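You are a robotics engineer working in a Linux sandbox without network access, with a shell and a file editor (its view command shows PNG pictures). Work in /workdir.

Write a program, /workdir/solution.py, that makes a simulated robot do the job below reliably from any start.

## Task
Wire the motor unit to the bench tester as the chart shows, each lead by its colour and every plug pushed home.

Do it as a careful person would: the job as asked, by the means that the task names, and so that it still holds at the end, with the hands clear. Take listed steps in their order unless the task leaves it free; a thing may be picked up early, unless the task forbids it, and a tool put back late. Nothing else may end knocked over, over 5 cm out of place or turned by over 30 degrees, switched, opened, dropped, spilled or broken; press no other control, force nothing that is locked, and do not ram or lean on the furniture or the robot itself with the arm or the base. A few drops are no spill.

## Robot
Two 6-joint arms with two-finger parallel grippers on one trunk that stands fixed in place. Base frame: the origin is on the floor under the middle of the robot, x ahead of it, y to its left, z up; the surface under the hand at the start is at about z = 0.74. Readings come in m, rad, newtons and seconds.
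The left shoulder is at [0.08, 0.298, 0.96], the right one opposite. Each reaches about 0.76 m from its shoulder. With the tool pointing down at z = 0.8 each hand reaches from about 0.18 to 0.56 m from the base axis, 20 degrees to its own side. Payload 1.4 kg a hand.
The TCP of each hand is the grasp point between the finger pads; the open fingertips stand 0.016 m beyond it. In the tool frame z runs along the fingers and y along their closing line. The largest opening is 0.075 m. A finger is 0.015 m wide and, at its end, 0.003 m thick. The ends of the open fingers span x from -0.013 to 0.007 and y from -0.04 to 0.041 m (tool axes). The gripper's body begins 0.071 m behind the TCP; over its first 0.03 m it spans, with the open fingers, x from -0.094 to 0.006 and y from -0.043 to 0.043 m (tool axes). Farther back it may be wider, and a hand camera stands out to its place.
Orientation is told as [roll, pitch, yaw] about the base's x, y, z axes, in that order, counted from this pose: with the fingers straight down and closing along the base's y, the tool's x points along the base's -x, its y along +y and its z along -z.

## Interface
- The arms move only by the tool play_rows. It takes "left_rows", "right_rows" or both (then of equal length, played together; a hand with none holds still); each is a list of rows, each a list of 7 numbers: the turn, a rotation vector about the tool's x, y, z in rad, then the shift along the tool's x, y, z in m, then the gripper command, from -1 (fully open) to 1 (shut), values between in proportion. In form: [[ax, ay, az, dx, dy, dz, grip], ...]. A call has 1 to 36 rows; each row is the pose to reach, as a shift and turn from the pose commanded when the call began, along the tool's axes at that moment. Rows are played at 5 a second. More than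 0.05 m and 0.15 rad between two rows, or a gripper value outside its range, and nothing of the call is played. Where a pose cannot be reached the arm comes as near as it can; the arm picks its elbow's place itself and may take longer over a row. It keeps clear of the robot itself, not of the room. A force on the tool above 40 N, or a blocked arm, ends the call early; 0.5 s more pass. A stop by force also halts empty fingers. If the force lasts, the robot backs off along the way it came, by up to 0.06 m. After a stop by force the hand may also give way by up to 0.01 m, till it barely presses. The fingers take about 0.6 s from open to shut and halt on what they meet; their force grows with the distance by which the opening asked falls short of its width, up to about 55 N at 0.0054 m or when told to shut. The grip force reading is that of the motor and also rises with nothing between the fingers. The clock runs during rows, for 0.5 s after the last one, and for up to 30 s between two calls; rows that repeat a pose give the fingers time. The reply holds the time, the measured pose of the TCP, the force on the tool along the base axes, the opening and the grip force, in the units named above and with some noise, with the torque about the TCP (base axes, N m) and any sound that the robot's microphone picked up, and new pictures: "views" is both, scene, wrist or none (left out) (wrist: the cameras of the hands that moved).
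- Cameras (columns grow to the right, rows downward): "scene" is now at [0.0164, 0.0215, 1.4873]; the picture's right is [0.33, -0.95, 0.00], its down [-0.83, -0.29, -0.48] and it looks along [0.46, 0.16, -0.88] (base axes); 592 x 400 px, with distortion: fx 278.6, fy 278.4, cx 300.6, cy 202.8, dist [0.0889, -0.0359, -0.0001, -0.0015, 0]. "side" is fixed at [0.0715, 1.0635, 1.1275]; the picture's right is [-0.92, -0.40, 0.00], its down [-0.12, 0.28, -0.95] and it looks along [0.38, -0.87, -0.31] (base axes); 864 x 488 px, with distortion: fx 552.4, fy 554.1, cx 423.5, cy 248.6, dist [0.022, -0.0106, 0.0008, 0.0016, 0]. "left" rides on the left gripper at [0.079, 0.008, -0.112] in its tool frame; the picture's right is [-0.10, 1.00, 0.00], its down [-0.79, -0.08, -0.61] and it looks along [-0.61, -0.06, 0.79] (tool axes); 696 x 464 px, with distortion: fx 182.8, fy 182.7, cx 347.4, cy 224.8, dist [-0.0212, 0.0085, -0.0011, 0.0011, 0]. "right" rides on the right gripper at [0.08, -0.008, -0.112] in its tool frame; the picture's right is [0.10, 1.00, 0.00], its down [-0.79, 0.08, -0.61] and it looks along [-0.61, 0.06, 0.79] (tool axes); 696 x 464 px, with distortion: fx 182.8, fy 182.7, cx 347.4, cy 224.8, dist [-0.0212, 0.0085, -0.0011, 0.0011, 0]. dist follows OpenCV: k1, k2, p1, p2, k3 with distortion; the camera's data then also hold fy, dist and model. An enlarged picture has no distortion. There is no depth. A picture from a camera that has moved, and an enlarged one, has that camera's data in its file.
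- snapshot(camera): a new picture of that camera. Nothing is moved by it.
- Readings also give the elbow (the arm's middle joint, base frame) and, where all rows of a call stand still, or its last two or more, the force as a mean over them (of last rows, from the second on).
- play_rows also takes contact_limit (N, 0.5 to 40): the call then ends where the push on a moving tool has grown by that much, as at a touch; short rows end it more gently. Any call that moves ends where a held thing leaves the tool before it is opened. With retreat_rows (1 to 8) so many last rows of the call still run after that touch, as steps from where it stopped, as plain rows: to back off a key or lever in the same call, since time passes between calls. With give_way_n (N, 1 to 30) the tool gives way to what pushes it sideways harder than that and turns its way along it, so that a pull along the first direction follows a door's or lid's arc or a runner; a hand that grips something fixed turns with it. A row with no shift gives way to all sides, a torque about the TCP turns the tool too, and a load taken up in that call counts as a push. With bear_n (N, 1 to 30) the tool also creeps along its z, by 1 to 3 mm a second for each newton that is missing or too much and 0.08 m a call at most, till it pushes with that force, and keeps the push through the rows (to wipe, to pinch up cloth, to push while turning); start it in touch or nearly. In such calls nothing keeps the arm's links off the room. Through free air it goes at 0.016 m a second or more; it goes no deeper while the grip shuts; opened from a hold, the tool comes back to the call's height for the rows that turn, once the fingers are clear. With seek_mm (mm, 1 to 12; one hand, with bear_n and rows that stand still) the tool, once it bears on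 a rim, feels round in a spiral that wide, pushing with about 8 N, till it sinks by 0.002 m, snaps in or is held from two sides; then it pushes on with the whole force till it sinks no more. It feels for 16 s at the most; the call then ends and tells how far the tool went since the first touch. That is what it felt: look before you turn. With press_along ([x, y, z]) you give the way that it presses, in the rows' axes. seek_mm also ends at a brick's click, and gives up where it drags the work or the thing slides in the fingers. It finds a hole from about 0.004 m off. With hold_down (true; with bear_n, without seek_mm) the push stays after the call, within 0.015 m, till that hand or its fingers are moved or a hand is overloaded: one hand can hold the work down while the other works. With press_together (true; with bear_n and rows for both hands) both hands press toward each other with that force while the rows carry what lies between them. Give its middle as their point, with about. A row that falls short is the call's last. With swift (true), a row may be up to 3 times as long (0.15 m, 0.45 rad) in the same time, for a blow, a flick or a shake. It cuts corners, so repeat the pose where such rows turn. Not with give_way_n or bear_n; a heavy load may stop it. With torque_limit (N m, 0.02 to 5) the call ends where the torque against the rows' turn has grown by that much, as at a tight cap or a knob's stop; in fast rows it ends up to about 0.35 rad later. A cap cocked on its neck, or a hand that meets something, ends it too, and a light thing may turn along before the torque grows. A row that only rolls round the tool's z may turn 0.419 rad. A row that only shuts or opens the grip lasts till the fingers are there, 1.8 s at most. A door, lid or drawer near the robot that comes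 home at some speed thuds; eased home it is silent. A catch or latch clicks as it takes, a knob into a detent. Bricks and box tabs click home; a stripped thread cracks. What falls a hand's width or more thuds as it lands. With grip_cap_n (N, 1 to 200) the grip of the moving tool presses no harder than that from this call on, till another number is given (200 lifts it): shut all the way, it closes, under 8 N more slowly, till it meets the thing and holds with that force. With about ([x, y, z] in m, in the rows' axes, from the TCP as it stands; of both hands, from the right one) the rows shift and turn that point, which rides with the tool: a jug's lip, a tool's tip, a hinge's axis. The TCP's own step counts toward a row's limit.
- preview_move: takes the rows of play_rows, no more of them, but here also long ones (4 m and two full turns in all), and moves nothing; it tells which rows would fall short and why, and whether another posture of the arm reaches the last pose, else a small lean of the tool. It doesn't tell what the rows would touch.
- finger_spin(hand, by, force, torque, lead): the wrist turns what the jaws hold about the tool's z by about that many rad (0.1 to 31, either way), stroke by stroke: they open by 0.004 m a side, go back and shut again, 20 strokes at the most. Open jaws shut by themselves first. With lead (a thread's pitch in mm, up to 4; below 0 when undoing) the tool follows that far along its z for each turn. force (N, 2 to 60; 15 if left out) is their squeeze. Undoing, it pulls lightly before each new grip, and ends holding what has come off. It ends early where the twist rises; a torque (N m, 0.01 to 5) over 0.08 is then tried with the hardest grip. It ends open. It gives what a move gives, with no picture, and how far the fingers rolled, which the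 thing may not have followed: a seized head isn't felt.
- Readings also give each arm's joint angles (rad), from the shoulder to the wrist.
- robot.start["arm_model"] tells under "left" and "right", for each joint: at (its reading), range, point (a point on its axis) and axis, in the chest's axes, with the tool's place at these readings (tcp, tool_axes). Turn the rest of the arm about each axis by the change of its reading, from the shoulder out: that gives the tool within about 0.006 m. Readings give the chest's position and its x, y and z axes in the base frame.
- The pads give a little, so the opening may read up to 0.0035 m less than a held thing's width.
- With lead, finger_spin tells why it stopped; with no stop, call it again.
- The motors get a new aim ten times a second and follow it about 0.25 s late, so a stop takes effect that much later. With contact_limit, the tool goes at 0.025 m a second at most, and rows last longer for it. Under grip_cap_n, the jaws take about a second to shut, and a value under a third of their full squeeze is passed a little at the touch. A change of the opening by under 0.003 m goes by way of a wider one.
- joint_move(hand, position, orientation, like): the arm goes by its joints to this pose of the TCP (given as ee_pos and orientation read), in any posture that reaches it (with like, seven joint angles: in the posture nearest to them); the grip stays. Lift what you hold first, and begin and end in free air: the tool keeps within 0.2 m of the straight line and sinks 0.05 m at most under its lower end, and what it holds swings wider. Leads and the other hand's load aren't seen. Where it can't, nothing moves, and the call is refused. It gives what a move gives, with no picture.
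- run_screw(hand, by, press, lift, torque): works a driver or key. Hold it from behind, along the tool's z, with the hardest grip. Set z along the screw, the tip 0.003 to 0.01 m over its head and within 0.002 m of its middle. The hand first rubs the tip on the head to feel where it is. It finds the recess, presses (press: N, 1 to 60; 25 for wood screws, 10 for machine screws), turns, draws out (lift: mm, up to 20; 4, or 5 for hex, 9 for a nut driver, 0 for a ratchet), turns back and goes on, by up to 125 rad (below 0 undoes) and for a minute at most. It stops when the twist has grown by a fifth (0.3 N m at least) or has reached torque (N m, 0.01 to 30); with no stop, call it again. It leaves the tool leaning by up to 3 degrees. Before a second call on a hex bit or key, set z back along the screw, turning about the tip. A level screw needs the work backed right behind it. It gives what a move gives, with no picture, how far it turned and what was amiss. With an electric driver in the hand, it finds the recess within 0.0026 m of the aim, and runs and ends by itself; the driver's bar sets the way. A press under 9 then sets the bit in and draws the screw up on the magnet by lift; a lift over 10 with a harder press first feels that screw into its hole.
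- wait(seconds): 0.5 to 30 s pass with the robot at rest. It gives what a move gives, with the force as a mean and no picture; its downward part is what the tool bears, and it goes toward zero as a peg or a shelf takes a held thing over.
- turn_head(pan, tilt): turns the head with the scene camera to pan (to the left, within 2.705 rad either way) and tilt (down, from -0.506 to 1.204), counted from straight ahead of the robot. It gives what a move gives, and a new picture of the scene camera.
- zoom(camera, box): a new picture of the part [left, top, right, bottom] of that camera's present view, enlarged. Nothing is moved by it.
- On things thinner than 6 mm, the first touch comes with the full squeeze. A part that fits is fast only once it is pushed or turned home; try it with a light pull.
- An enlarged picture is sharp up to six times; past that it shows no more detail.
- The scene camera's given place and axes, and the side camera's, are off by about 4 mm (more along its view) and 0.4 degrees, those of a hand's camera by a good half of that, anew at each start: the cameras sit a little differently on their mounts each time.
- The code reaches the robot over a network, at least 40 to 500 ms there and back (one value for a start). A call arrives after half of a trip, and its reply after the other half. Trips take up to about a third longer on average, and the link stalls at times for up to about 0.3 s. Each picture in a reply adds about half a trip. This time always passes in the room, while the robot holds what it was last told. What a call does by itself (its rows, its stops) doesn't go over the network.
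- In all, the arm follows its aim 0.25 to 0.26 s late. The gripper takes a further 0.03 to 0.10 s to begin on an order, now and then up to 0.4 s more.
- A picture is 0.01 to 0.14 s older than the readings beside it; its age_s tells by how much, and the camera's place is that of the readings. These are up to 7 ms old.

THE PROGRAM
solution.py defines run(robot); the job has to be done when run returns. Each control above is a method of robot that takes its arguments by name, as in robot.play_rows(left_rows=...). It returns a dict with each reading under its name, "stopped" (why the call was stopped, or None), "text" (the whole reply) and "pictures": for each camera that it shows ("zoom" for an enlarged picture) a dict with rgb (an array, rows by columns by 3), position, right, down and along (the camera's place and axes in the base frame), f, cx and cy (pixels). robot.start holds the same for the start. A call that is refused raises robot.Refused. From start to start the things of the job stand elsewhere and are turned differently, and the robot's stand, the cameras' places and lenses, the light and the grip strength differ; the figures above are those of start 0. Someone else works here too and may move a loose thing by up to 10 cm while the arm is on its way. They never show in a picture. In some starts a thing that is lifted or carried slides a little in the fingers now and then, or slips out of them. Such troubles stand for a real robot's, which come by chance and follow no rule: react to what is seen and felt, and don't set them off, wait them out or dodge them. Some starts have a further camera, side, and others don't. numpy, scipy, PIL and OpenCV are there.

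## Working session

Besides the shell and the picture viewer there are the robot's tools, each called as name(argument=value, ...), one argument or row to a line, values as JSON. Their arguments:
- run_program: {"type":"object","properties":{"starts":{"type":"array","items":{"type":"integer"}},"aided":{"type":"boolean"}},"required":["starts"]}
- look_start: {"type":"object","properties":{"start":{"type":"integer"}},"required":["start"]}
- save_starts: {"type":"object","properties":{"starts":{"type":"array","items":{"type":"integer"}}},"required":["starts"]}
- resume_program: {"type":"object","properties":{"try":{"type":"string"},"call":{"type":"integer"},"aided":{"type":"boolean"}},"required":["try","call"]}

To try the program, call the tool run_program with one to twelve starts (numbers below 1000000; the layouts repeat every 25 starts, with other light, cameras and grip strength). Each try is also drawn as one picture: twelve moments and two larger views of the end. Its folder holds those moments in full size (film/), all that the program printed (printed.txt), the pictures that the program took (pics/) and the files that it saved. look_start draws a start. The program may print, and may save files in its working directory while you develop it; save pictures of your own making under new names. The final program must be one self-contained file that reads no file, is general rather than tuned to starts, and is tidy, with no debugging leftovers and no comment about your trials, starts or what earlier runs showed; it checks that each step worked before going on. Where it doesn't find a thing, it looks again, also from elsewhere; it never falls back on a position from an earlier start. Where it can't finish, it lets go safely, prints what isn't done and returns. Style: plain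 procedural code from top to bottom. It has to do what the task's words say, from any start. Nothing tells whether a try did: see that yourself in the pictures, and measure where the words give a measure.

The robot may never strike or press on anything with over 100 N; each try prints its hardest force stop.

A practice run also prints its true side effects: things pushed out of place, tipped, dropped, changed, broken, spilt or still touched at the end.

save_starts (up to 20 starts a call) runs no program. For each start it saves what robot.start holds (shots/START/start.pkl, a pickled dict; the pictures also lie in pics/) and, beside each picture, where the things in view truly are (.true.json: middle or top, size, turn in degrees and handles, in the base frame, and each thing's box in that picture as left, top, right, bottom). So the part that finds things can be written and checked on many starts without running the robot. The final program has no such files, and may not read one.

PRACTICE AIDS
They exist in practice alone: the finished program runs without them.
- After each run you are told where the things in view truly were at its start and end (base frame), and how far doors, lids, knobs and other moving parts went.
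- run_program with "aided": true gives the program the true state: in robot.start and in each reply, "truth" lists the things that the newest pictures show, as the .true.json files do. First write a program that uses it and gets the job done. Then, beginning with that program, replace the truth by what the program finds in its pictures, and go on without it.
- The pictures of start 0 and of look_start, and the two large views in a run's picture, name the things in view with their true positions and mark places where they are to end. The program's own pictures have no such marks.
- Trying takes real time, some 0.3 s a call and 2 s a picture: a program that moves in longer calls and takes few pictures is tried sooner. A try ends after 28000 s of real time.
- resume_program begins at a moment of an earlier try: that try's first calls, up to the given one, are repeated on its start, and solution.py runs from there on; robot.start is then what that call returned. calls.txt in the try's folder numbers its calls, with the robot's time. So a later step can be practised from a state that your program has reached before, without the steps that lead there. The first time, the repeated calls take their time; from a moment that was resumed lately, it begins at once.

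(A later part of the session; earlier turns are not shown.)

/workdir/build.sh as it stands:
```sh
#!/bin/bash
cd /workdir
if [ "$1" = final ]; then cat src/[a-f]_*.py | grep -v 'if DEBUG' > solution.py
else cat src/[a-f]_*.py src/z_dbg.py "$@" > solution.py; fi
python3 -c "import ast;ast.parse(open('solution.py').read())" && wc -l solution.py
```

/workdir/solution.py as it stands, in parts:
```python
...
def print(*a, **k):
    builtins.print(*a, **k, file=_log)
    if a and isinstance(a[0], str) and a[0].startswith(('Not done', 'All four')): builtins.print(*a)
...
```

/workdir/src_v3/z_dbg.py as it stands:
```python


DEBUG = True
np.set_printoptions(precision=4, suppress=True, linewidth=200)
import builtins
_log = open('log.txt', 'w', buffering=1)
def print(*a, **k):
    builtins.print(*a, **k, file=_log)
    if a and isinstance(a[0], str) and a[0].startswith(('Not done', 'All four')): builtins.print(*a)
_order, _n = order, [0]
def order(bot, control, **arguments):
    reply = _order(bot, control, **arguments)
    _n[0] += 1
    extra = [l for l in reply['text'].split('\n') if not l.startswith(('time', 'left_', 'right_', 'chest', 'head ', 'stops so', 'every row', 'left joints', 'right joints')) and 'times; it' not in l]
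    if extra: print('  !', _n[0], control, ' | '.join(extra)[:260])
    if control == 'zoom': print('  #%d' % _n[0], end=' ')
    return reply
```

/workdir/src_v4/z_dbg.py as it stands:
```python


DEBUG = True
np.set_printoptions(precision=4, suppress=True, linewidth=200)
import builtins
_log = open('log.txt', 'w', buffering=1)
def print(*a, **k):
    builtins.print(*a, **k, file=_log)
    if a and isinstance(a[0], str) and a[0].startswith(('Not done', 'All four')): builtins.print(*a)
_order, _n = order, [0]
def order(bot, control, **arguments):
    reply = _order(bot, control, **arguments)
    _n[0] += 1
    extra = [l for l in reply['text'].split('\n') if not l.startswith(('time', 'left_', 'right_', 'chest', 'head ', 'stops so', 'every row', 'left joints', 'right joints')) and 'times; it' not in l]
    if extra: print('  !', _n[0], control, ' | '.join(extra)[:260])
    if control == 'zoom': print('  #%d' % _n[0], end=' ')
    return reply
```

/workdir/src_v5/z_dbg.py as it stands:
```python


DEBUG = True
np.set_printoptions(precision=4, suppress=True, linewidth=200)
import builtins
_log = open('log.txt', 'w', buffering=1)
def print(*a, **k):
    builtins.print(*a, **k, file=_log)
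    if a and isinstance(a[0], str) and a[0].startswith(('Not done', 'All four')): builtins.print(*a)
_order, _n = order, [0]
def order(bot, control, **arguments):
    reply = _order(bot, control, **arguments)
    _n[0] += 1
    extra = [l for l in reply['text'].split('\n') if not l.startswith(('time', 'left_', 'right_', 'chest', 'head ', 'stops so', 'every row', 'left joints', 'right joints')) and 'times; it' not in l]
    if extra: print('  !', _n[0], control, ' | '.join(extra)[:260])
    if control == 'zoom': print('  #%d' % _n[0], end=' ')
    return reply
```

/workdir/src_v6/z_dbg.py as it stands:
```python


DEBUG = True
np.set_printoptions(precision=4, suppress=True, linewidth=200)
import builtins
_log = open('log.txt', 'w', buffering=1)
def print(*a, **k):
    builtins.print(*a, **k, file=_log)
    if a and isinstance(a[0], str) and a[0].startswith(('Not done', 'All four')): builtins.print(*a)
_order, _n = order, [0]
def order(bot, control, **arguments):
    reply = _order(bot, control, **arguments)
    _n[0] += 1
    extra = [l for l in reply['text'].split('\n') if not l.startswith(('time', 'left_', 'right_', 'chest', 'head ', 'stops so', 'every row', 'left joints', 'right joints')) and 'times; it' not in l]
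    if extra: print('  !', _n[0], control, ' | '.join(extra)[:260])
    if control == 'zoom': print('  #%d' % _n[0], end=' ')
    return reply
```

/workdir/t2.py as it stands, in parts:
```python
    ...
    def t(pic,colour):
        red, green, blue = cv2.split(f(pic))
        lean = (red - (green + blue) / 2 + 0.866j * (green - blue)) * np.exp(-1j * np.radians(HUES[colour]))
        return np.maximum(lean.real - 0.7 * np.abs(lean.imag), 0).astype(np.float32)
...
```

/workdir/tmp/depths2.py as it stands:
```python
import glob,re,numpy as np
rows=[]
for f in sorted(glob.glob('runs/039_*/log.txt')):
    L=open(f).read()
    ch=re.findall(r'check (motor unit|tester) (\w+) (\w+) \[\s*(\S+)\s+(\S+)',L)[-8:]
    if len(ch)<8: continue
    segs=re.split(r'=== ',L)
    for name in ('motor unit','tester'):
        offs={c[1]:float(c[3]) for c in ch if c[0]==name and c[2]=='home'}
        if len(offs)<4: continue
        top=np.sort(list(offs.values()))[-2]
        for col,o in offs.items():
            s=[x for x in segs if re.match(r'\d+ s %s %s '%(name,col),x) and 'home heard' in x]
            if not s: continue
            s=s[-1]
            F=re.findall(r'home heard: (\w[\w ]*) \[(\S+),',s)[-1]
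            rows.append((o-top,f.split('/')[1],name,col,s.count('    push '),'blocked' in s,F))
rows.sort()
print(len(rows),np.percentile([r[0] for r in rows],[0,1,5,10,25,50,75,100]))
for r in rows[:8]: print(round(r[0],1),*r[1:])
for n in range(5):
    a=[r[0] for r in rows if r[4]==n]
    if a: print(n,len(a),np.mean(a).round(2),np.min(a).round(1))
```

run_program(
  starts=[3000,3001,3002,3003,3004,3005,3006,3007,3008,3016,3017,3018],
)

```text
start 3000: the program ran to its end; ended at 373 s after 240 calls; force stops 0; side effects: none; picture: runs/040_start3000/film.png
truly, at the start (base frame, m): red lead middle [0.404, 0.22, 0.743]; red plug middle [0.433, 0.593, 0.747], turned -28.0 degrees; red plug middle [0.433, -0.153, 0.747], turned -152.0 degrees; blue lead middle [0.304, 0.255, 0.743]; blue plug middle [0.341, 0.627, 0.747], turned -29.0 degrees; blue plug middle [0.325, -0.119, 0.747], turned -152.0 degrees; yellow lead middle [0.45, 0.22, 0.743]; yellow plug middle [0.479, 0.593, 0.747], turned -28.0 degrees; yellow plug middle [0.479, -0.153, 0.747], turned -152.0 degrees; green lead middle [0.324, 0.19, 0.743]; green plug middle [0.372, 0.562, 0.747], turned -31.0 degrees; green plug middle [0.336, -0.184, 0.747], turned -155.0 degrees
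truly, at the end (base frame, m): red lead middle [0.39, 0.237, 0.754]; red plug middle [0.502, 0.532, 0.782], turned -90.0 degrees; red plug middle [0.502, -0.044, 0.782], turned -89.0 degrees; blue lead middle [0.342, 0.241, 0.754]; blue plug middle [0.502, 0.484, 0.782], turned -90.0 degrees; blue plug middle [0.502, 0.052, 0.782], turned -90.0 degrees; yellow lead middle [0.377, 0.168, 0.754]; yellow plug middle [0.502, 0.436, 0.782], turned -90.0 degrees; yellow plug middle [0.502, -0.092, 0.782], turned -89.0 degrees; green lead middle [0.325, 0.19, 0.753]; green plug middle [0.502, 0.388, 0.782], turned -89.0 degrees; green plug middle [0.502, 0.004, 0.782], turned -89.0 degrees; outlet guard middle [0.355, 0.82, 0.77], turned -90.0 degrees
All four leads are wired as the chart shows.

start 3001: the program ran to its end; ended at 394 s after 225 calls; force stops 0; side effects: none; picture: runs/040_start3001/film.png
truly, at the start (base frame, m): red lead middle [0.404, 0.12, 0.743]; red plug middle [0.433, 0.493, 0.747], turned -28.0 degrees; red plug middle [0.433, -0.253, 0.747], turned -152.0 degrees; blue lead middle [0.336, 0.192, 0.743]; blue plug middle [0.416, 0.558, 0.747], turned -34.0 degrees; blue plug middle [0.307, -0.181, 0.747], turned -160.0 degrees; yellow lead middle [0.445, 0.054, 0.743]; yellow plug middle [0.45, 0.428, 0.747], turned -24.0 degrees; yellow plug middle [0.498, -0.317, 0.747], turned -148.0 degrees; green lead middle [0.291, 0.054, 0.743]; green plug middle [0.334, 0.411, 0.747], turned -42.0 degrees; green plug middle [0.316, -0.315, 0.747], turned -155.0 degrees
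truly, at the end (base frame, m): red lead middle [0.391, 0.14, 0.752]; red plug middle [0.502, 0.432, 0.782], turned -90.0 degrees; red plug middle [0.502, -0.144, 0.782], turned -89.0 degrees; blue lead middle [0.34, 0.164, 0.754]; blue plug middle [0.501, 0.384, 0.782], turned -90.0 degrees; blue plug middle [0.502, -0.048, 0.782], turned -90.0 degrees; yellow lead middle [0.38, 0.082, 0.753]; yellow plug middle [0.502, 0.336, 0.782], turned -90.0 degrees; yellow plug middle [0.502, -0.192, 0.782], turned -90.0 degrees; green lead middle [0.357, 0.078, 0.754]; green plug middle [0.502, 0.288, 0.782], turned -91.0 degrees; green plug middle [0.502, -0.096, 0.782], turned -89.0 degrees; outlet guard middle [0.355, 0.72, 0.77], turned -90.0 degrees
All four leads are wired as the chart shows.

start 3002: the program ran to its end; ended at 430 s after 270 calls; force stops 0; side effects: none; picture: runs/040_start3002/film.png
truly, at the start (base frame, m): red lead middle [0.354, 0.17, 0.743]; red plug middle [0.383, 0.543, 0.747], turned -28.0 degrees; red plug middle [0.383, -0.203, 0.747], turned -152.0 degrees; blue lead middle [0.219, 0.189, 0.743]; blue plug middle [0.25, 0.562, 0.747], turned -28.0 degrees; blue plug middle [0.245, -0.184, 0.747], turned -152.0 degrees; yellow lead middle [0.4, 0.17, 0.743]; yellow plug middle [0.429, 0.543, 0.747], turned -28.0 degrees; yellow plug middle [0.429, -0.203, 0.747], turned -152.0 degrees; green lead middle [0.277, 0.155, 0.743]; green plug middle [0.306, 0.529, 0.747], turned -28.0 degrees; green plug middle [0.308, -0.218, 0.747], turned -152.0 degrees
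truly, at the end (base frame, m): red lead middle [0.342, 0.188, 0.754]; red plug middle [0.452, 0.482, 0.782], turned -90.0 degrees; red plug middle [0.452, -0.094, 0.782], turned -90.0 degrees; blue lead middle [0.298, 0.181, 0.755]; blue plug middle [0.452, 0.434, 0.782], turned -90.0 degrees; blue plug middle [0.452, 0.002, 0.782], turned -90.0 degrees; yellow lead middle [0.328, 0.115, 0.753]; yellow plug middle [0.452, 0.386, 0.782], turned -90.0 degrees; yellow plug middle [0.452, -0.142, 0.782], turned -91.0 degrees; green lead middle [0.275, 0.14, 0.753]; green plug middle [0.452, 0.338, 0.782], turned -91.0 degrees; green plug middle [0.452, -0.046, 0.782], turned -90.0 degrees; outlet guard middle [0.305, 0.77, 0.77], turned -90.0 degrees; new impeller middle [0.43, 0.74, 0.752], turned -80.0 degrees
All four leads are wired as the chart shows.

start 3003: the program ran to its end; ended at 387 s after 235 calls; force stops 0; side effects: none; picture: runs/040_start3003/film.png
truly, at the start (base frame, m): red lead middle [0.404, 0.07, 0.743]; red plug middle [0.433, 0.443, 0.747], turned -28.0 degrees; red plug middle [0.433, -0.303, 0.747], turned -152.0 degrees; blue lead middle [0.321, 0.142, 0.743]; blue plug middle [0.383, 0.511, 0.747], turned -33.0 degrees; blue plug middle [0.329, -0.229, 0.747], turned -150.0 degrees; yellow lead middle [0.45, 0.07, 0.743]; yellow plug middle [0.479, 0.443, 0.747], turned -28.0 degrees; yellow plug middle [0.479, -0.303, 0.747], turned -152.0 degrees; green lead middle [0.333, 0.045, 0.744]; green plug middle [0.358, 0.411, 0.747], turned -33.0 degrees; green plug middle [0.346, -0.323, 0.747], turned -151.0 degrees
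truly, at the end (base frame, m): red lead middle [0.391, 0.087, 0.753]; red plug middle [0.501, 0.382, 0.782], turned -90.0 degrees; red plug middle [0.502, -0.194, 0.782], turned -89.0 degrees; blue lead middle [0.338, 0.1, 0.755]; blue plug middle [0.502, 0.334, 0.782], turned -90.0 degrees; blue plug middle [0.502, -0.098, 0.782], turned -89.0 degrees; yellow lead middle [0.379, 0.021, 0.753]; yellow plug middle [0.502, 0.286, 0.782], turned -90.0 degrees; yellow plug middle [0.502, -0.242, 0.782], turned -90.0 degrees; green lead middle [0.33, 0.054, 0.755]; green plug middle [0.502, 0.238, 0.782], turned -91.0 degrees; green plug middle [0.502, -0.146, 0.782], turned -89.0 degrees; outlet guard middle [0.355, 0.67, 0.77], turned -90.0 degrees
All four leads are wired as the chart shows.

start 3004: the program ran to its end; ended at 367 s after 246 calls; force stops 0; side effects: none; picture: runs/040_start3004/film.png
truly, at the start (base frame, m): red lead middle [0.349, 0.103, 0.743]; red plug middle [0.345, 0.478, 0.747], turned -22.0 degrees; red plug middle [0.411, -0.266, 0.747], turned -147.0 degrees; blue lead middle [0.241, 0.143, 0.743]; blue plug middle [0.274, 0.516, 0.747], turned -29.0 degrees; blue plug middle [0.267, -0.231, 0.747], turned -152.0 degrees; yellow lead middle [0.387, 0.199, 0.743]; yellow plug middle [0.433, 0.57, 0.747], turned -31.0 degrees; yellow plug middle [0.399, -0.175, 0.747], turned -155.0 degrees; green lead middle [0.309, 0.213, 0.743]; green plug middle [0.368, 0.583, 0.747], turned -32.0 degrees; green plug middle [0.309, -0.161, 0.747], turned -156.0 degrees
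truly, at the end (base frame, m): red lead middle [0.326, 0.189, 0.756]; red plug middle [0.452, 0.482, 0.782], turned -90.0 degrees; red plug middle [0.452, -0.094, 0.782], turned -90.0 degrees; blue lead middle [0.284, 0.206, 0.754]; blue plug middle [0.452, 0.434, 0.782], turned -90.0 degrees; blue plug middle [0.452, 0.002, 0.782], turned -90.0 degrees; yellow lead middle [0.337, 0.143, 0.753]; yellow plug middle [0.452, 0.386, 0.782], turned -90.0 degrees; yellow plug middle [0.452, -0.142, 0.782], turned -90.0 degrees; green lead middle [0.303, 0.179, 0.754]; green plug middle [0.451, 0.338, 0.782], turned -92.0 degrees; green plug middle [0.452, -0.046, 0.782], turned -89.0 degrees; outlet guard middle [0.305, 0.77, 0.77], turned -90.0 degrees; new impeller middle [0.43, 0.74, 0.752], turned -80.0 degrees
All four leads are wired as the chart shows.

start 3005: the program ran to its end; ended at 457 s after 269 calls; force stops 0; side effects: none; picture: runs/040_start3005/film.png
truly, at the start (base frame, m): red lead middle [0.454, 0.02, 0.743]; red plug middle [0.483, 0.393, 0.747], turned -28.0 degrees; red plug middle [0.483, -0.353, 0.747], turned -152.0 degrees; blue lead middle [0.352, -0.04, 0.743]; blue plug middle [0.36, 0.334, 0.747], turned -25.0 degrees; blue plug middle [0.401, -0.411, 0.747], turned -149.0 degrees; yellow lead middle [0.5, 0.02, 0.743]; yellow plug middle [0.529, 0.393, 0.747], turned -28.0 degrees; yellow plug middle [0.529, -0.354, 0.747], turned -152.0 degrees; green lead middle [0.394, 0.044, 0.743]; green plug middle [0.422, 0.417, 0.747], turned -28.0 degrees; green plug middle [0.424, -0.329, 0.747], turned -152.0 degrees
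truly, at the end (base frame, m): red lead middle [0.441, 0.038, 0.753]; red plug middle [0.552, 0.332, 0.782], turned -91.0 degrees; red plug middle [0.552, -0.244, 0.782], turned -90.0 degrees; blue lead middle [0.389, 0.044, 0.755]; blue plug middle [0.552, 0.284, 0.782], turned -90.0 degrees; blue plug middle [0.552, -0.148, 0.782], turned -90.0 degrees; yellow lead middle [0.429, -0.03, 0.753]; yellow plug middle [0.552, 0.236, 0.782], turned -90.0 degrees; yellow plug middle [0.552, -0.292, 0.782], turned -89.0 degrees; green lead middle [0.379, 0.007, 0.753]; green plug middle [0.552, 0.188, 0.782], turned -90.0 degrees; green plug middle [0.551, -0.196, 0.782], turned -90.0 degrees; outlet guard middle [0.405, 0.62, 0.77], turned -90.0 degrees
All four leads are wired as the chart shows.

start 3006: the program ran to its end; ended at 435 s after 272 calls; force stops 0; side effects: none; picture: runs/040_start3006/film.png
truly, at the start (base frame, m): red lead middle [0.328, 0.109, 0.743]; red plug middle [0.353, 0.483, 0.747], turned -27.0 degrees; red plug middle [0.359, -0.264, 0.747], turned -152.0 degrees; blue lead middle [0.231, 0.197, 0.743]; blue plug middle [0.25, 0.571, 0.747], turned -26.0 degrees; blue plug middle [0.271, -0.176, 0.747], turned -150.0 degrees; yellow lead middle [0.399, 0.187, 0.743]; yellow plug middle [0.431, 0.56, 0.747], turned -28.0 degrees; yellow plug middle [0.426, -0.186, 0.747], turned -152.0 degrees; green lead middle [0.31, 0.169, 0.743]; green plug middle [0.337, 0.543, 0.747], turned -27.0 degrees; green plug middle [0.359, -0.197, 0.747], turned -140.0 degrees
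truly, at the end (base frame, m): red lead middle [0.334, 0.186, 0.754]; red plug middle [0.452, 0.482, 0.782], turned -90.0 degrees; red plug middle [0.452, -0.094, 0.782], turned -90.0 degrees; blue lead middle [0.295, 0.186, 0.754]; blue plug middle [0.452, 0.434, 0.782], turned -90.0 degrees; blue plug middle [0.452, 0.002, 0.782], turned -89.0 degrees; yellow lead middle [0.323, 0.12, 0.754]; yellow plug middle [0.452, 0.386, 0.782], turned -90.0 degrees; yellow plug middle [0.452, -0.142, 0.782], turned -90.0 degrees; green lead middle [0.275, 0.155, 0.754]; green plug middle [0.452, 0.338, 0.782], turned -90.0 degrees; green plug middle [0.452, -0.046, 0.782], turned -90.0 degrees; outlet guard middle [0.305, 0.77, 0.77], turned -90.0 degrees; new impeller middle [0.43, 0.74, 0.752], turned -80.0 degrees
All four leads are wired as the chart shows.

start 3007: the program ran to its end; ended at 385 s after 235 calls; force stops 0; side effects: none; picture: runs/040_start3007/film.png
truly, at the start (base frame, m): red lead middle [0.404, 0.12, 0.743]; red plug middle [0.433, 0.493, 0.747], turned -28.0 degrees; red plug middle [0.433, -0.253, 0.747], turned -152.0 degrees; blue lead middle [0.289, 0.149, 0.743]; blue plug middle [0.336, 0.52, 0.747], turned -31.0 degrees; blue plug middle [0.301, -0.226, 0.747], turned -155.0 degrees; yellow lead middle [0.45, 0.12, 0.743]; yellow plug middle [0.479, 0.493, 0.747], turned -28.0 degrees; yellow plug middle [0.479, -0.253, 0.747], turned -152.0 degrees; green lead middle [0.358, 0.12, 0.743]; green plug middle [0.387, 0.493, 0.747], turned -28.0 degrees; green plug middle [0.387, -0.253, 0.747], turned -152.0 degrees
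truly, at the end (base frame, m): red lead middle [0.39, 0.136, 0.754]; red plug middle [0.502, 0.432, 0.782], turned -90.0 degrees; red plug middle [0.502, -0.144, 0.782], turned -89.0 degrees; blue lead middle [0.34, 0.143, 0.754]; blue plug middle [0.502, 0.384, 0.782], turned -90.0 degrees; blue plug middle [0.502, -0.049, 0.782], turned -89.0 degrees; yellow lead middle [0.376, 0.071, 0.754]; yellow plug middle [0.502, 0.336, 0.782], turned -90.0 degrees; yellow plug middle [0.502, -0.192, 0.782], turned -89.0 degrees; green lead middle [0.326, 0.093, 0.754]; green plug middle [0.502, 0.288, 0.782], turned -90.0 degrees; green plug middle [0.502, -0.096, 0.782], turned -89.0 degrees; outlet guard middle [0.355, 0.72, 0.77], turned -90.0 degrees
All four leads are wired as the chart shows.

start 3008: the program ran to its end; ended at 398 s after 266 calls; force stops 0; side effects: none; picture: runs/040_start3008/film.png
truly, at the start (base frame, m): red lead middle [0.354, 0.17, 0.743]; red plug middle [0.383, 0.543, 0.747], turned -28.0 degrees; red plug middle [0.383, -0.203, 0.747], turned -152.0 degrees; blue lead middle [0.233, 0.139, 0.743]; blue plug middle [0.249, 0.513, 0.747], turned -26.0 degrees; blue plug middle [0.276, -0.233, 0.747], turned -150.0 degrees; yellow lead middle [0.4, 0.17, 0.743]; yellow plug middle [0.429, 0.543, 0.747], turned -28.0 degrees; yellow plug middle [0.429, -0.203, 0.747], turned -152.0 degrees; green lead middle [0.293, 0.158, 0.743]; green plug middle [0.315, 0.532, 0.747], turned -27.0 degrees; green plug middle [0.33, -0.215, 0.747], turned -151.0 degrees
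truly, at the end (base frame, m): red lead middle [0.337, 0.188, 0.753]; red plug middle [0.452, 0.482, 0.782], turned -90.0 degrees; red plug middle [0.452, -0.094, 0.782], turned -90.0 degrees; blue lead middle [0.297, 0.184, 0.755]; blue plug middle [0.452, 0.434, 0.782], turned -90.0 degrees; blue plug middle [0.452, 0.002, 0.782], turned -90.0 degrees; yellow lead middle [0.332, 0.112, 0.754]; yellow plug middle [0.452, 0.386, 0.782], turned -90.0 degrees; yellow plug middle [0.452, -0.142, 0.782], turned -90.0 degrees; green lead middle [0.274, 0.147, 0.753]; green plug middle [0.451, 0.338, 0.782], turned -91.0 degrees; green plug middle [0.452, -0.046, 0.782], turned -90.0 degrees; outlet guard middle [0.305, 0.77, 0.77], turned -90.0 degrees
All four leads are wired as the chart shows.

start 3016: the program ran to its end; ended at 459 s after 246 calls; force stops 0; side effects: none; picture: runs/040_start3016/film.png
truly, at the start (base frame, m): red lead middle [0.354, 0.07, 0.743]; red plug middle [0.383, 0.443, 0.747], turned -28.0 degrees; red plug middle [0.383, -0.303, 0.747], turned -152.0 degrees; blue lead middle [0.221, 0.026, 0.743]; blue plug middle [0.253, 0.399, 0.747], turned -28.0 degrees; blue plug middle [0.248, -0.348, 0.747], turned -152.0 degrees; yellow lead middle [0.415, 0.11, 0.743]; yellow plug middle [0.458, 0.482, 0.747], turned -30.0 degrees; yellow plug middle [0.429, -0.264, 0.747], turned -154.0 degrees; green lead middle [0.308, 0.07, 0.743]; green plug middle [0.337, 0.443, 0.747], turned -28.0 degrees; green plug middle [0.337, -0.303, 0.747], turned -152.0 degrees
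truly, at the end (base frame, m): red lead middle [0.34, 0.087, 0.754]; red plug middle [0.452, 0.382, 0.782], turned -89.0 degrees; red plug middle [0.452, -0.194, 0.782], turned -90.0 degrees; blue lead middle [0.291, 0.092, 0.754]; blue plug middle [0.452, 0.334, 0.782], turned -90.0 degrees; blue plug middle [0.452, -0.098, 0.782], turned -89.0 degrees; yellow lead middle [0.327, 0.021, 0.753]; yellow plug middle [0.452, 0.286, 0.782], turned -91.0 degrees; yellow plug middle [0.452, -0.242, 0.782], turned -91.0 degrees; green lead middle [0.282, 0.076, 0.754]; green plug middle [0.451, 0.239, 0.782], turned -92.0 degrees; green plug middle [0.452, -0.146, 0.782], turned -89.0 degrees; outlet guard middle [0.305, 0.67, 0.77], turned -90.0 degrees; new impeller middle [0.43, 0.64, 0.752], turned -80.0 degrees
All four leads are wired as the chart shows.

start 3017: the program ran to its end; ended at 458 s after 281 calls; force stops 0; side effects: none; picture: runs/040_start3017/film.png
truly, at the start (base frame, m): red lead middle [0.465, 0.018, 0.743]; red plug middle [0.543, 0.351, 0.748], turned -68.0 degrees; red plug middle [0.48, -0.359, 0.747], turned -166.0 degrees; blue lead middle [0.346, 0.009, 0.743]; blue plug middle [0.365, 0.383, 0.747], turned -26.0 degrees; blue plug middle [0.386, -0.364, 0.747], turned -150.0 degrees; yellow lead middle [0.506, 0.002, 0.743]; yellow plug middle [0.53, 0.376, 0.747], turned -27.0 degrees; yellow plug middle [0.54, -0.371, 0.747], turned -151.0 degrees; green lead middle [0.43, 0.1, 0.743]; green plug middle [0.524, 0.461, 0.747], turned -25.0 degrees; green plug middle [0.415, -0.271, 0.747], turned -164.0 degrees; outlet guard middle [0.405, 0.62, 0.77], turned -90.0 degrees; new impeller middle [0.53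, 0.59, 0.752], turned -80.0 degrees
truly, at the end (base frame, m): red lead middle [0.436, 0.054, 0.753]; red plug middle [0.552, 0.332, 0.782], turned -90.0 degrees; red plug middle [0.552, -0.244, 0.782], turned -90.0 degrees; blue lead middle [0.392, 0.036, 0.755]; blue plug middle [0.552, 0.284, 0.782], turned -90.0 degrees; blue plug middle [0.552, -0.148, 0.782], turned -90.0 degrees; yellow lead middle [0.421, -0.034, 0.753]; yellow plug middle [0.552, 0.236, 0.782], turned -91.0 degrees; yellow plug middle [0.552, -0.292, 0.782], turned -90.0 degrees; green lead middle [0.391, -0.001, 0.753]; green plug middle [0.552, 0.188, 0.782], turned -92.0 degrees; green plug middle [0.552, -0.196, 0.782], turned -90.0 degrees; outlet guard middle [0.405, 0.62, 0.77], turned -90.0 degrees
All four leads are wired as the chart shows.

start 3018: the program ran to its end; ended at 415 s after 238 calls; force stops 0; side effects: none; picture: runs/040_start3018/film.png
truly, at the start (base frame, m): red lead middle [0.404, 0.02, 0.743]; red plug middle [0.433, 0.393, 0.747], turned -28.0 degrees; red plug middle [0.433, -0.353, 0.747], turned -152.0 degrees; blue lead middle [0.288, 0.017, 0.743]; blue plug middle [0.31, 0.391, 0.747], turned -27.0 degrees; blue plug middle [0.325, -0.356, 0.747], turned -151.0 degrees; yellow lead middle [0.45, 0.02, 0.743]; yellow plug middle [0.479, 0.393, 0.747], turned -28.0 degrees; yellow plug middle [0.479, -0.353, 0.747], turned -152.0 degrees; green lead middle [0.358, 0.02, 0.743]; green plug middle [0.387, 0.393, 0.747], turned -28.0 degrees; green plug middle [0.387, -0.353, 0.747], turned -152.0 degrees
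truly, at the end (base frame, m): red lead middle [0.39, 0.035, 0.753]; red plug middle [0.501, 0.332, 0.782], turned -89.0 degrees; red plug middle [0.502, -0.244, 0.782], turned -89.0 degrees; blue lead middle [0.342, 0.04, 0.756]; blue plug middle [0.502, 0.284, 0.782], turned -90.0 degrees; blue plug middle [0.502, -0.149, 0.782], turned -89.0 degrees; yellow lead middle [0.381, -0.034, 0.754]; yellow plug middle [0.502, 0.236, 0.782], turned -90.0 degrees; yellow plug middle [0.502, -0.292, 0.782], turned -91.0 degrees; green lead middle [0.329, 0.001, 0.753]; green plug middle [0.502, 0.188, 0.782], turned -91.0 degrees; green plug middle [0.502, -0.196, 0.782], turned -89.0 degrees; outlet guard middle [0.355, 0.62, 0.77], turned -90.0 degrees
All four leads are wired as the chart shows.
```

```bash
cd /workdir && python3 summ.py 040; sed -i 's/039_/040_/' tmp/depths2.py && python3 tmp/depths2.py; ls runs | tail -3; diff -q src/f_task.py src_v6/f_task.py
```

```text
040_start3000 <Tb 23s aside> Tb5 Mb4 <Tg 109s Fz12> Tg5 Mg4 My5 Mr4 Tr4 <Ty 305s CLEAR> Ty4 | min 0.2 OK
040_start3001 <Mg 10s stopped*1> Tg4 Mg4 Mb4 Tb4 My5 <Mr 250s Fz11> Mr4 Tr4 Ty4 | min 0.1 OK
040_start3002 <Tb 29s CLEAR> Mb4 Tb4 <Tg 146s Fz11> Mg4 Tg6 My4 Mr4 Tr6 <Ty 359s CLEAR> Ty3 | min 0.4 OK
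040_start3003 <Mg 9s aside> Tg4 Mg5 Mb3 Tb4 My4 Mr6(240s stopped*1) Tr4 <Ty 315s CLEAR> Ty4 | min -0.0 OK
040_start3004 <Tb 23s CLEAR> Mb4 Tb4 <Mr 120s aside> Tr4 Mr4 Mg5 My4 Tg3 Ty5 | min -0.3 OK
040_start3005 <Tb 28s Fz11> Tb1(42s room*1 NOSNAP) <Tb 63s Fz11> Tb5 Mb4 <Tg 157s stopped*1> Mg4 Tg6 My4 Mr4 Tr4 <Ty 375s CLEAR rehover> <Ty 407s Fz17> Ty5 | min 0.2 OK
040_start3006 <Tb 26s CLEAR> Mb4 Tb5 Mg5 Tg5 My4 Mr6 Tr5 <Ty 362s CLEAR> Ty4 | min 0.4 OK
040_start3007 <Mb 9s stopped*1> Tb5 Mb4 Mg4 Tg4 My4 Mr4 Tr4 <Ty 316s CLEAR> Ty4 | min 0.3 OK
040_start3008 <Tb 23s CLEAR> Mb4 Tb4 <Mg 122s Fz10> Mg5 Tg4(179s fit0.58) My4 Mr4 Tr4 <Ty 328s CLEAR> Ty5 | min -0.2 OK
040_start3016 <Mb 10s stopped*1> Tb4 Mb4 <Mg 117s stopped*1> Mg5 Tg6 <My 224s stopped*1> My4 Mr4 Tr6 <Ty 378s CLEAR LEAN w0.0135 stopped*1> Ty3 | min 0.1 OK
040_start3017 <Mb 9s stopped*1> Tb4 Mb4 <Mg 102s stopped*1> Mg6 Tg4 <My 198s aside Fz10> My4 <Mr 243s CLEAR w0.0017 stopped*1> <Mr 273s stopped*1> Mr4(287s room*3) Tr0(332s stopped*1 NOSNAP) <Ty 342s CLEAR short> Ty4 <Tr 416s aside> Tr3 | min 0.2 OK
040_start3018 Tb4 Mb4 <Tg 120s stopped*1> Mg4 Tg4 My5 Mr5 Tr4 <Ty 340s CLEAR short> <Ty 369s Fz13> Ty4 | min 0.1 OK
96 [-0.7   -0.605 -0.425 -0.3   -0.1    0.     0.     0.2  ]
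-0.7 040_start3008 motor unit green 2 False ('snap', '-17.0')
-0.6 040_start3004 motor unit green 1 False ('snap', '-13.8')
-0.5 040_start3001 motor unit blue 0 False ('snap', '-21.4')
-0.5 040_start3003 motor unit red 2 True ('snap', '0.5')
-0.5 040_start3018 motor unit red 1 False ('snap', '-8.8')
-0.4 040_start3016 tester yellow 0 False ('snap', '-13.1')
-0.4 040_start3000 motor unit red 0 False ('snap', '-9.8')
-0.4 040_start3007 motor unit red 0 False ('snap', '-13.1')
0 78 -0.05 -0.5
1 15 -0.12 -0.6
2 3 -0.5 -0.7
040_start3016
040_start3017
040_start3018
Files src/f_task.py and src_v6/f_task.py differ
```

```bash
cd /workdir && rm -rf src_v6 && cp -r src src_v6 && ./build.sh final && grep -n -i 'debug\|start [0-9]\|trial\|truth\|open(\|TODO' solution.py; awk 'length>120{print NR": "length}' solution.py; python3 -m pyflakes solution.py 2>&1 | head; python3 - <<'E'
import ast,re
src=open('solution.py').read(); t=ast.parse(src)
names=[n.name for n in t.body if isinstance(n,ast.FunctionDef)]
for n in t.body:
    if isinstance(n,ast.Assign):
        for x in ast.walk(n.targets[0]):
            if isinstance(x,ast.Name): names.append(x.id)
print('unused:',[n for n in names if len(re.findall(r'\b'+n+r'\b',src))<2])
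print('dups:',[n for n in set(names) if names.count(n)>1])
for f in t.body:
    if isinstance(f,ast.FunctionDef):
        st={x.id for x in ast.walk(f) if isinstance(x,ast.Name) and isinstance(x.ctx,ast.Store)}|{a.arg for a in f.args.args}
        ld={x.id for x in ast.walk(f) if isinstance(x,ast.Name) and isinstance(x.ctx,ast.Load)}
        if st-ld-{'_'}: print(f.name,st-ld-{'_'})
E
grep -n '#' solution.py | grep -v '# ---' | cut -c1-150; grep -c print solution.py
```

```text
1245 solution.py
python3.13: No module named pyflakes
unused: []
dups: []
19:# Against the pale bench, a plug's colour fades out this many pixels short of its edge.
22:# A plug: outlines as (place along the axis from the barrel's middle, radius); the pin leads.
30:# Where else a plug may be, as (along, across, up, pitch) from where it is expected.
34:# The bench and the two boxes. A face's frame has x into the box, y to the left and z up.
46:# The picture kept of a face: its extent (y, y, z, z), pixel size and the half size of a patch.
51:# The hand. It leans forward by TILT, so that a plug taken from the table lies level in it.
63:# A grasp: the hand's twist against the plug, its tilt, its lean to one side, and its place along and aside.
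268:            # The fingers hide the upper flanks.
309:    # In doubt, the plug points away from the robot.
320:    # The last pass bridges a cable that hangs across the plug.
443:    # The print lies a little behind the sockets' rings, which shifts it in a slanting view.
840:    # The wrist's unknown bend makes the bench seem higher or lower, and a bent cable can hold the plug nose down.
893:    # The pads bring the plug into the plane between them.
984:        # A move that leaves the plug at this place has failed too.
1083:        # Coming from behind each time leaves the joints' friction as it will be in the push.
1110:        # The snap comes a little short of the stop.
4
```

```bash
cd /workdir && sed -n '/=== 332 s tester red/,+12p' runs/040_start3017/log.txt | cut -c1-170; sed -n '/=== 42 s tester blue/,+8p' runs/040_start3005/log.txt | cut -c1-170; grep -h 'heard' runs/040_*/log.txt | grep '!' | grep -v 'snap$' | cut -c1-200
```

```text
=== 332 s tester red try 1 carry
  ! 199 play_rows stopped in row 11 (right hand): the held thing left the tool; the commanded pose is now the measured one
  #203 found tester red [ 0.4906 -0.2151  0.7475] -28.0 clutter 0.09
  #204 found tester yellow [ 0.5416 -0.3533  0.7475] -65.0 clutter 0.0
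=== 342 s tester yellow try 1  right [ 0.5416 -0.3533  0.7475]
  gaps [0. 0. 0. 0. 0. 0. 0. 0. 0.]
=== 342 s tester yellow try 1 None right [ 0.5416 -0.3533  0.7475]
  gaps [21. 21. 20. 20. 18. 15. 15. 14. 13. 12. 11. 10.]
  ! 205 preview_move right hand would fall short: row 1, 2, 3, 4, 5, 6, 7, 8, 9, 10, 11, 12, 13 (row 1: joint 4 at its end (1 is at the shoulder); short by 0.14 m and 0.1
  ! 206 preview_move right hand would fall short: row 1, 2, 3, 4, 5, 7, 8, 9, 10, 11, 13 (row 1: joint 4 at its end (1 is at the shoulder); short by 0.072 m and 0.087 rad
  ! 207 preview_move right hand would fall short: row 1, 2, 3, 4, 5, 6, 7, 8, 9, 10, 11, 12, 13 (row 1: joint 4 at its end (1 is at the shoulder); short by 0.165 m and 0.
  ! 208 preview_move right hand would fall short: row 1 (row 1: joint 4 at its end (1 is at the shoulder); short by 0.008 m and 0.0 rad; another posture of the arm reache
  ! 209 preview_move right hand would fall short: row 1, 2, 3, 4, 5, 6, 7, 8, 9, 10, 11, 13 (row 1: joint 4 at its end (1 is at the shoulder); short by 0.101 m and 0.122 
=== 42 s tester blue try 1 carry
  #36       face 58 of 60 178
      held [-0.9  0.1 15.6] [-59.9   0. ] fit 0.72 F [-3.8, -1.5, 1.1]
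    tip [-46.4  -7.2  -3.9] [-0.2  8.2]
    room 0.0
  #43 found tester blue [ 0.3991 -0.4132  0.7475] -59.0 clutter 0.0
=== 63 s tester blue try 2  right [ 0.3991 -0.4132  0.7475]
  grasp is right [0.    0.75  0.    0.001 0.   ]
  #47   hover [10.3 -1.3  5.4] 0.0
  ! 162 play_rows heard: snap | stopped in row 15 (left hand): the arm was blocked; the commanded pose is now the measured one
```

```bash
cd /workdir && cp solution.py final_v6.py && md5sum solution.py final_v6.py && ls runs | grep -c 'start\(5009\|5010\|5011\|5012\|5013\|5014\|5015\|5019\|5020\|5021\|5022\|5023\)$'
```

```text
e91075cebb82358ad1361a67f59c1a62  solution.py
e91075cebb82358ad1361a67f59c1a62  final_v6.py
0
```

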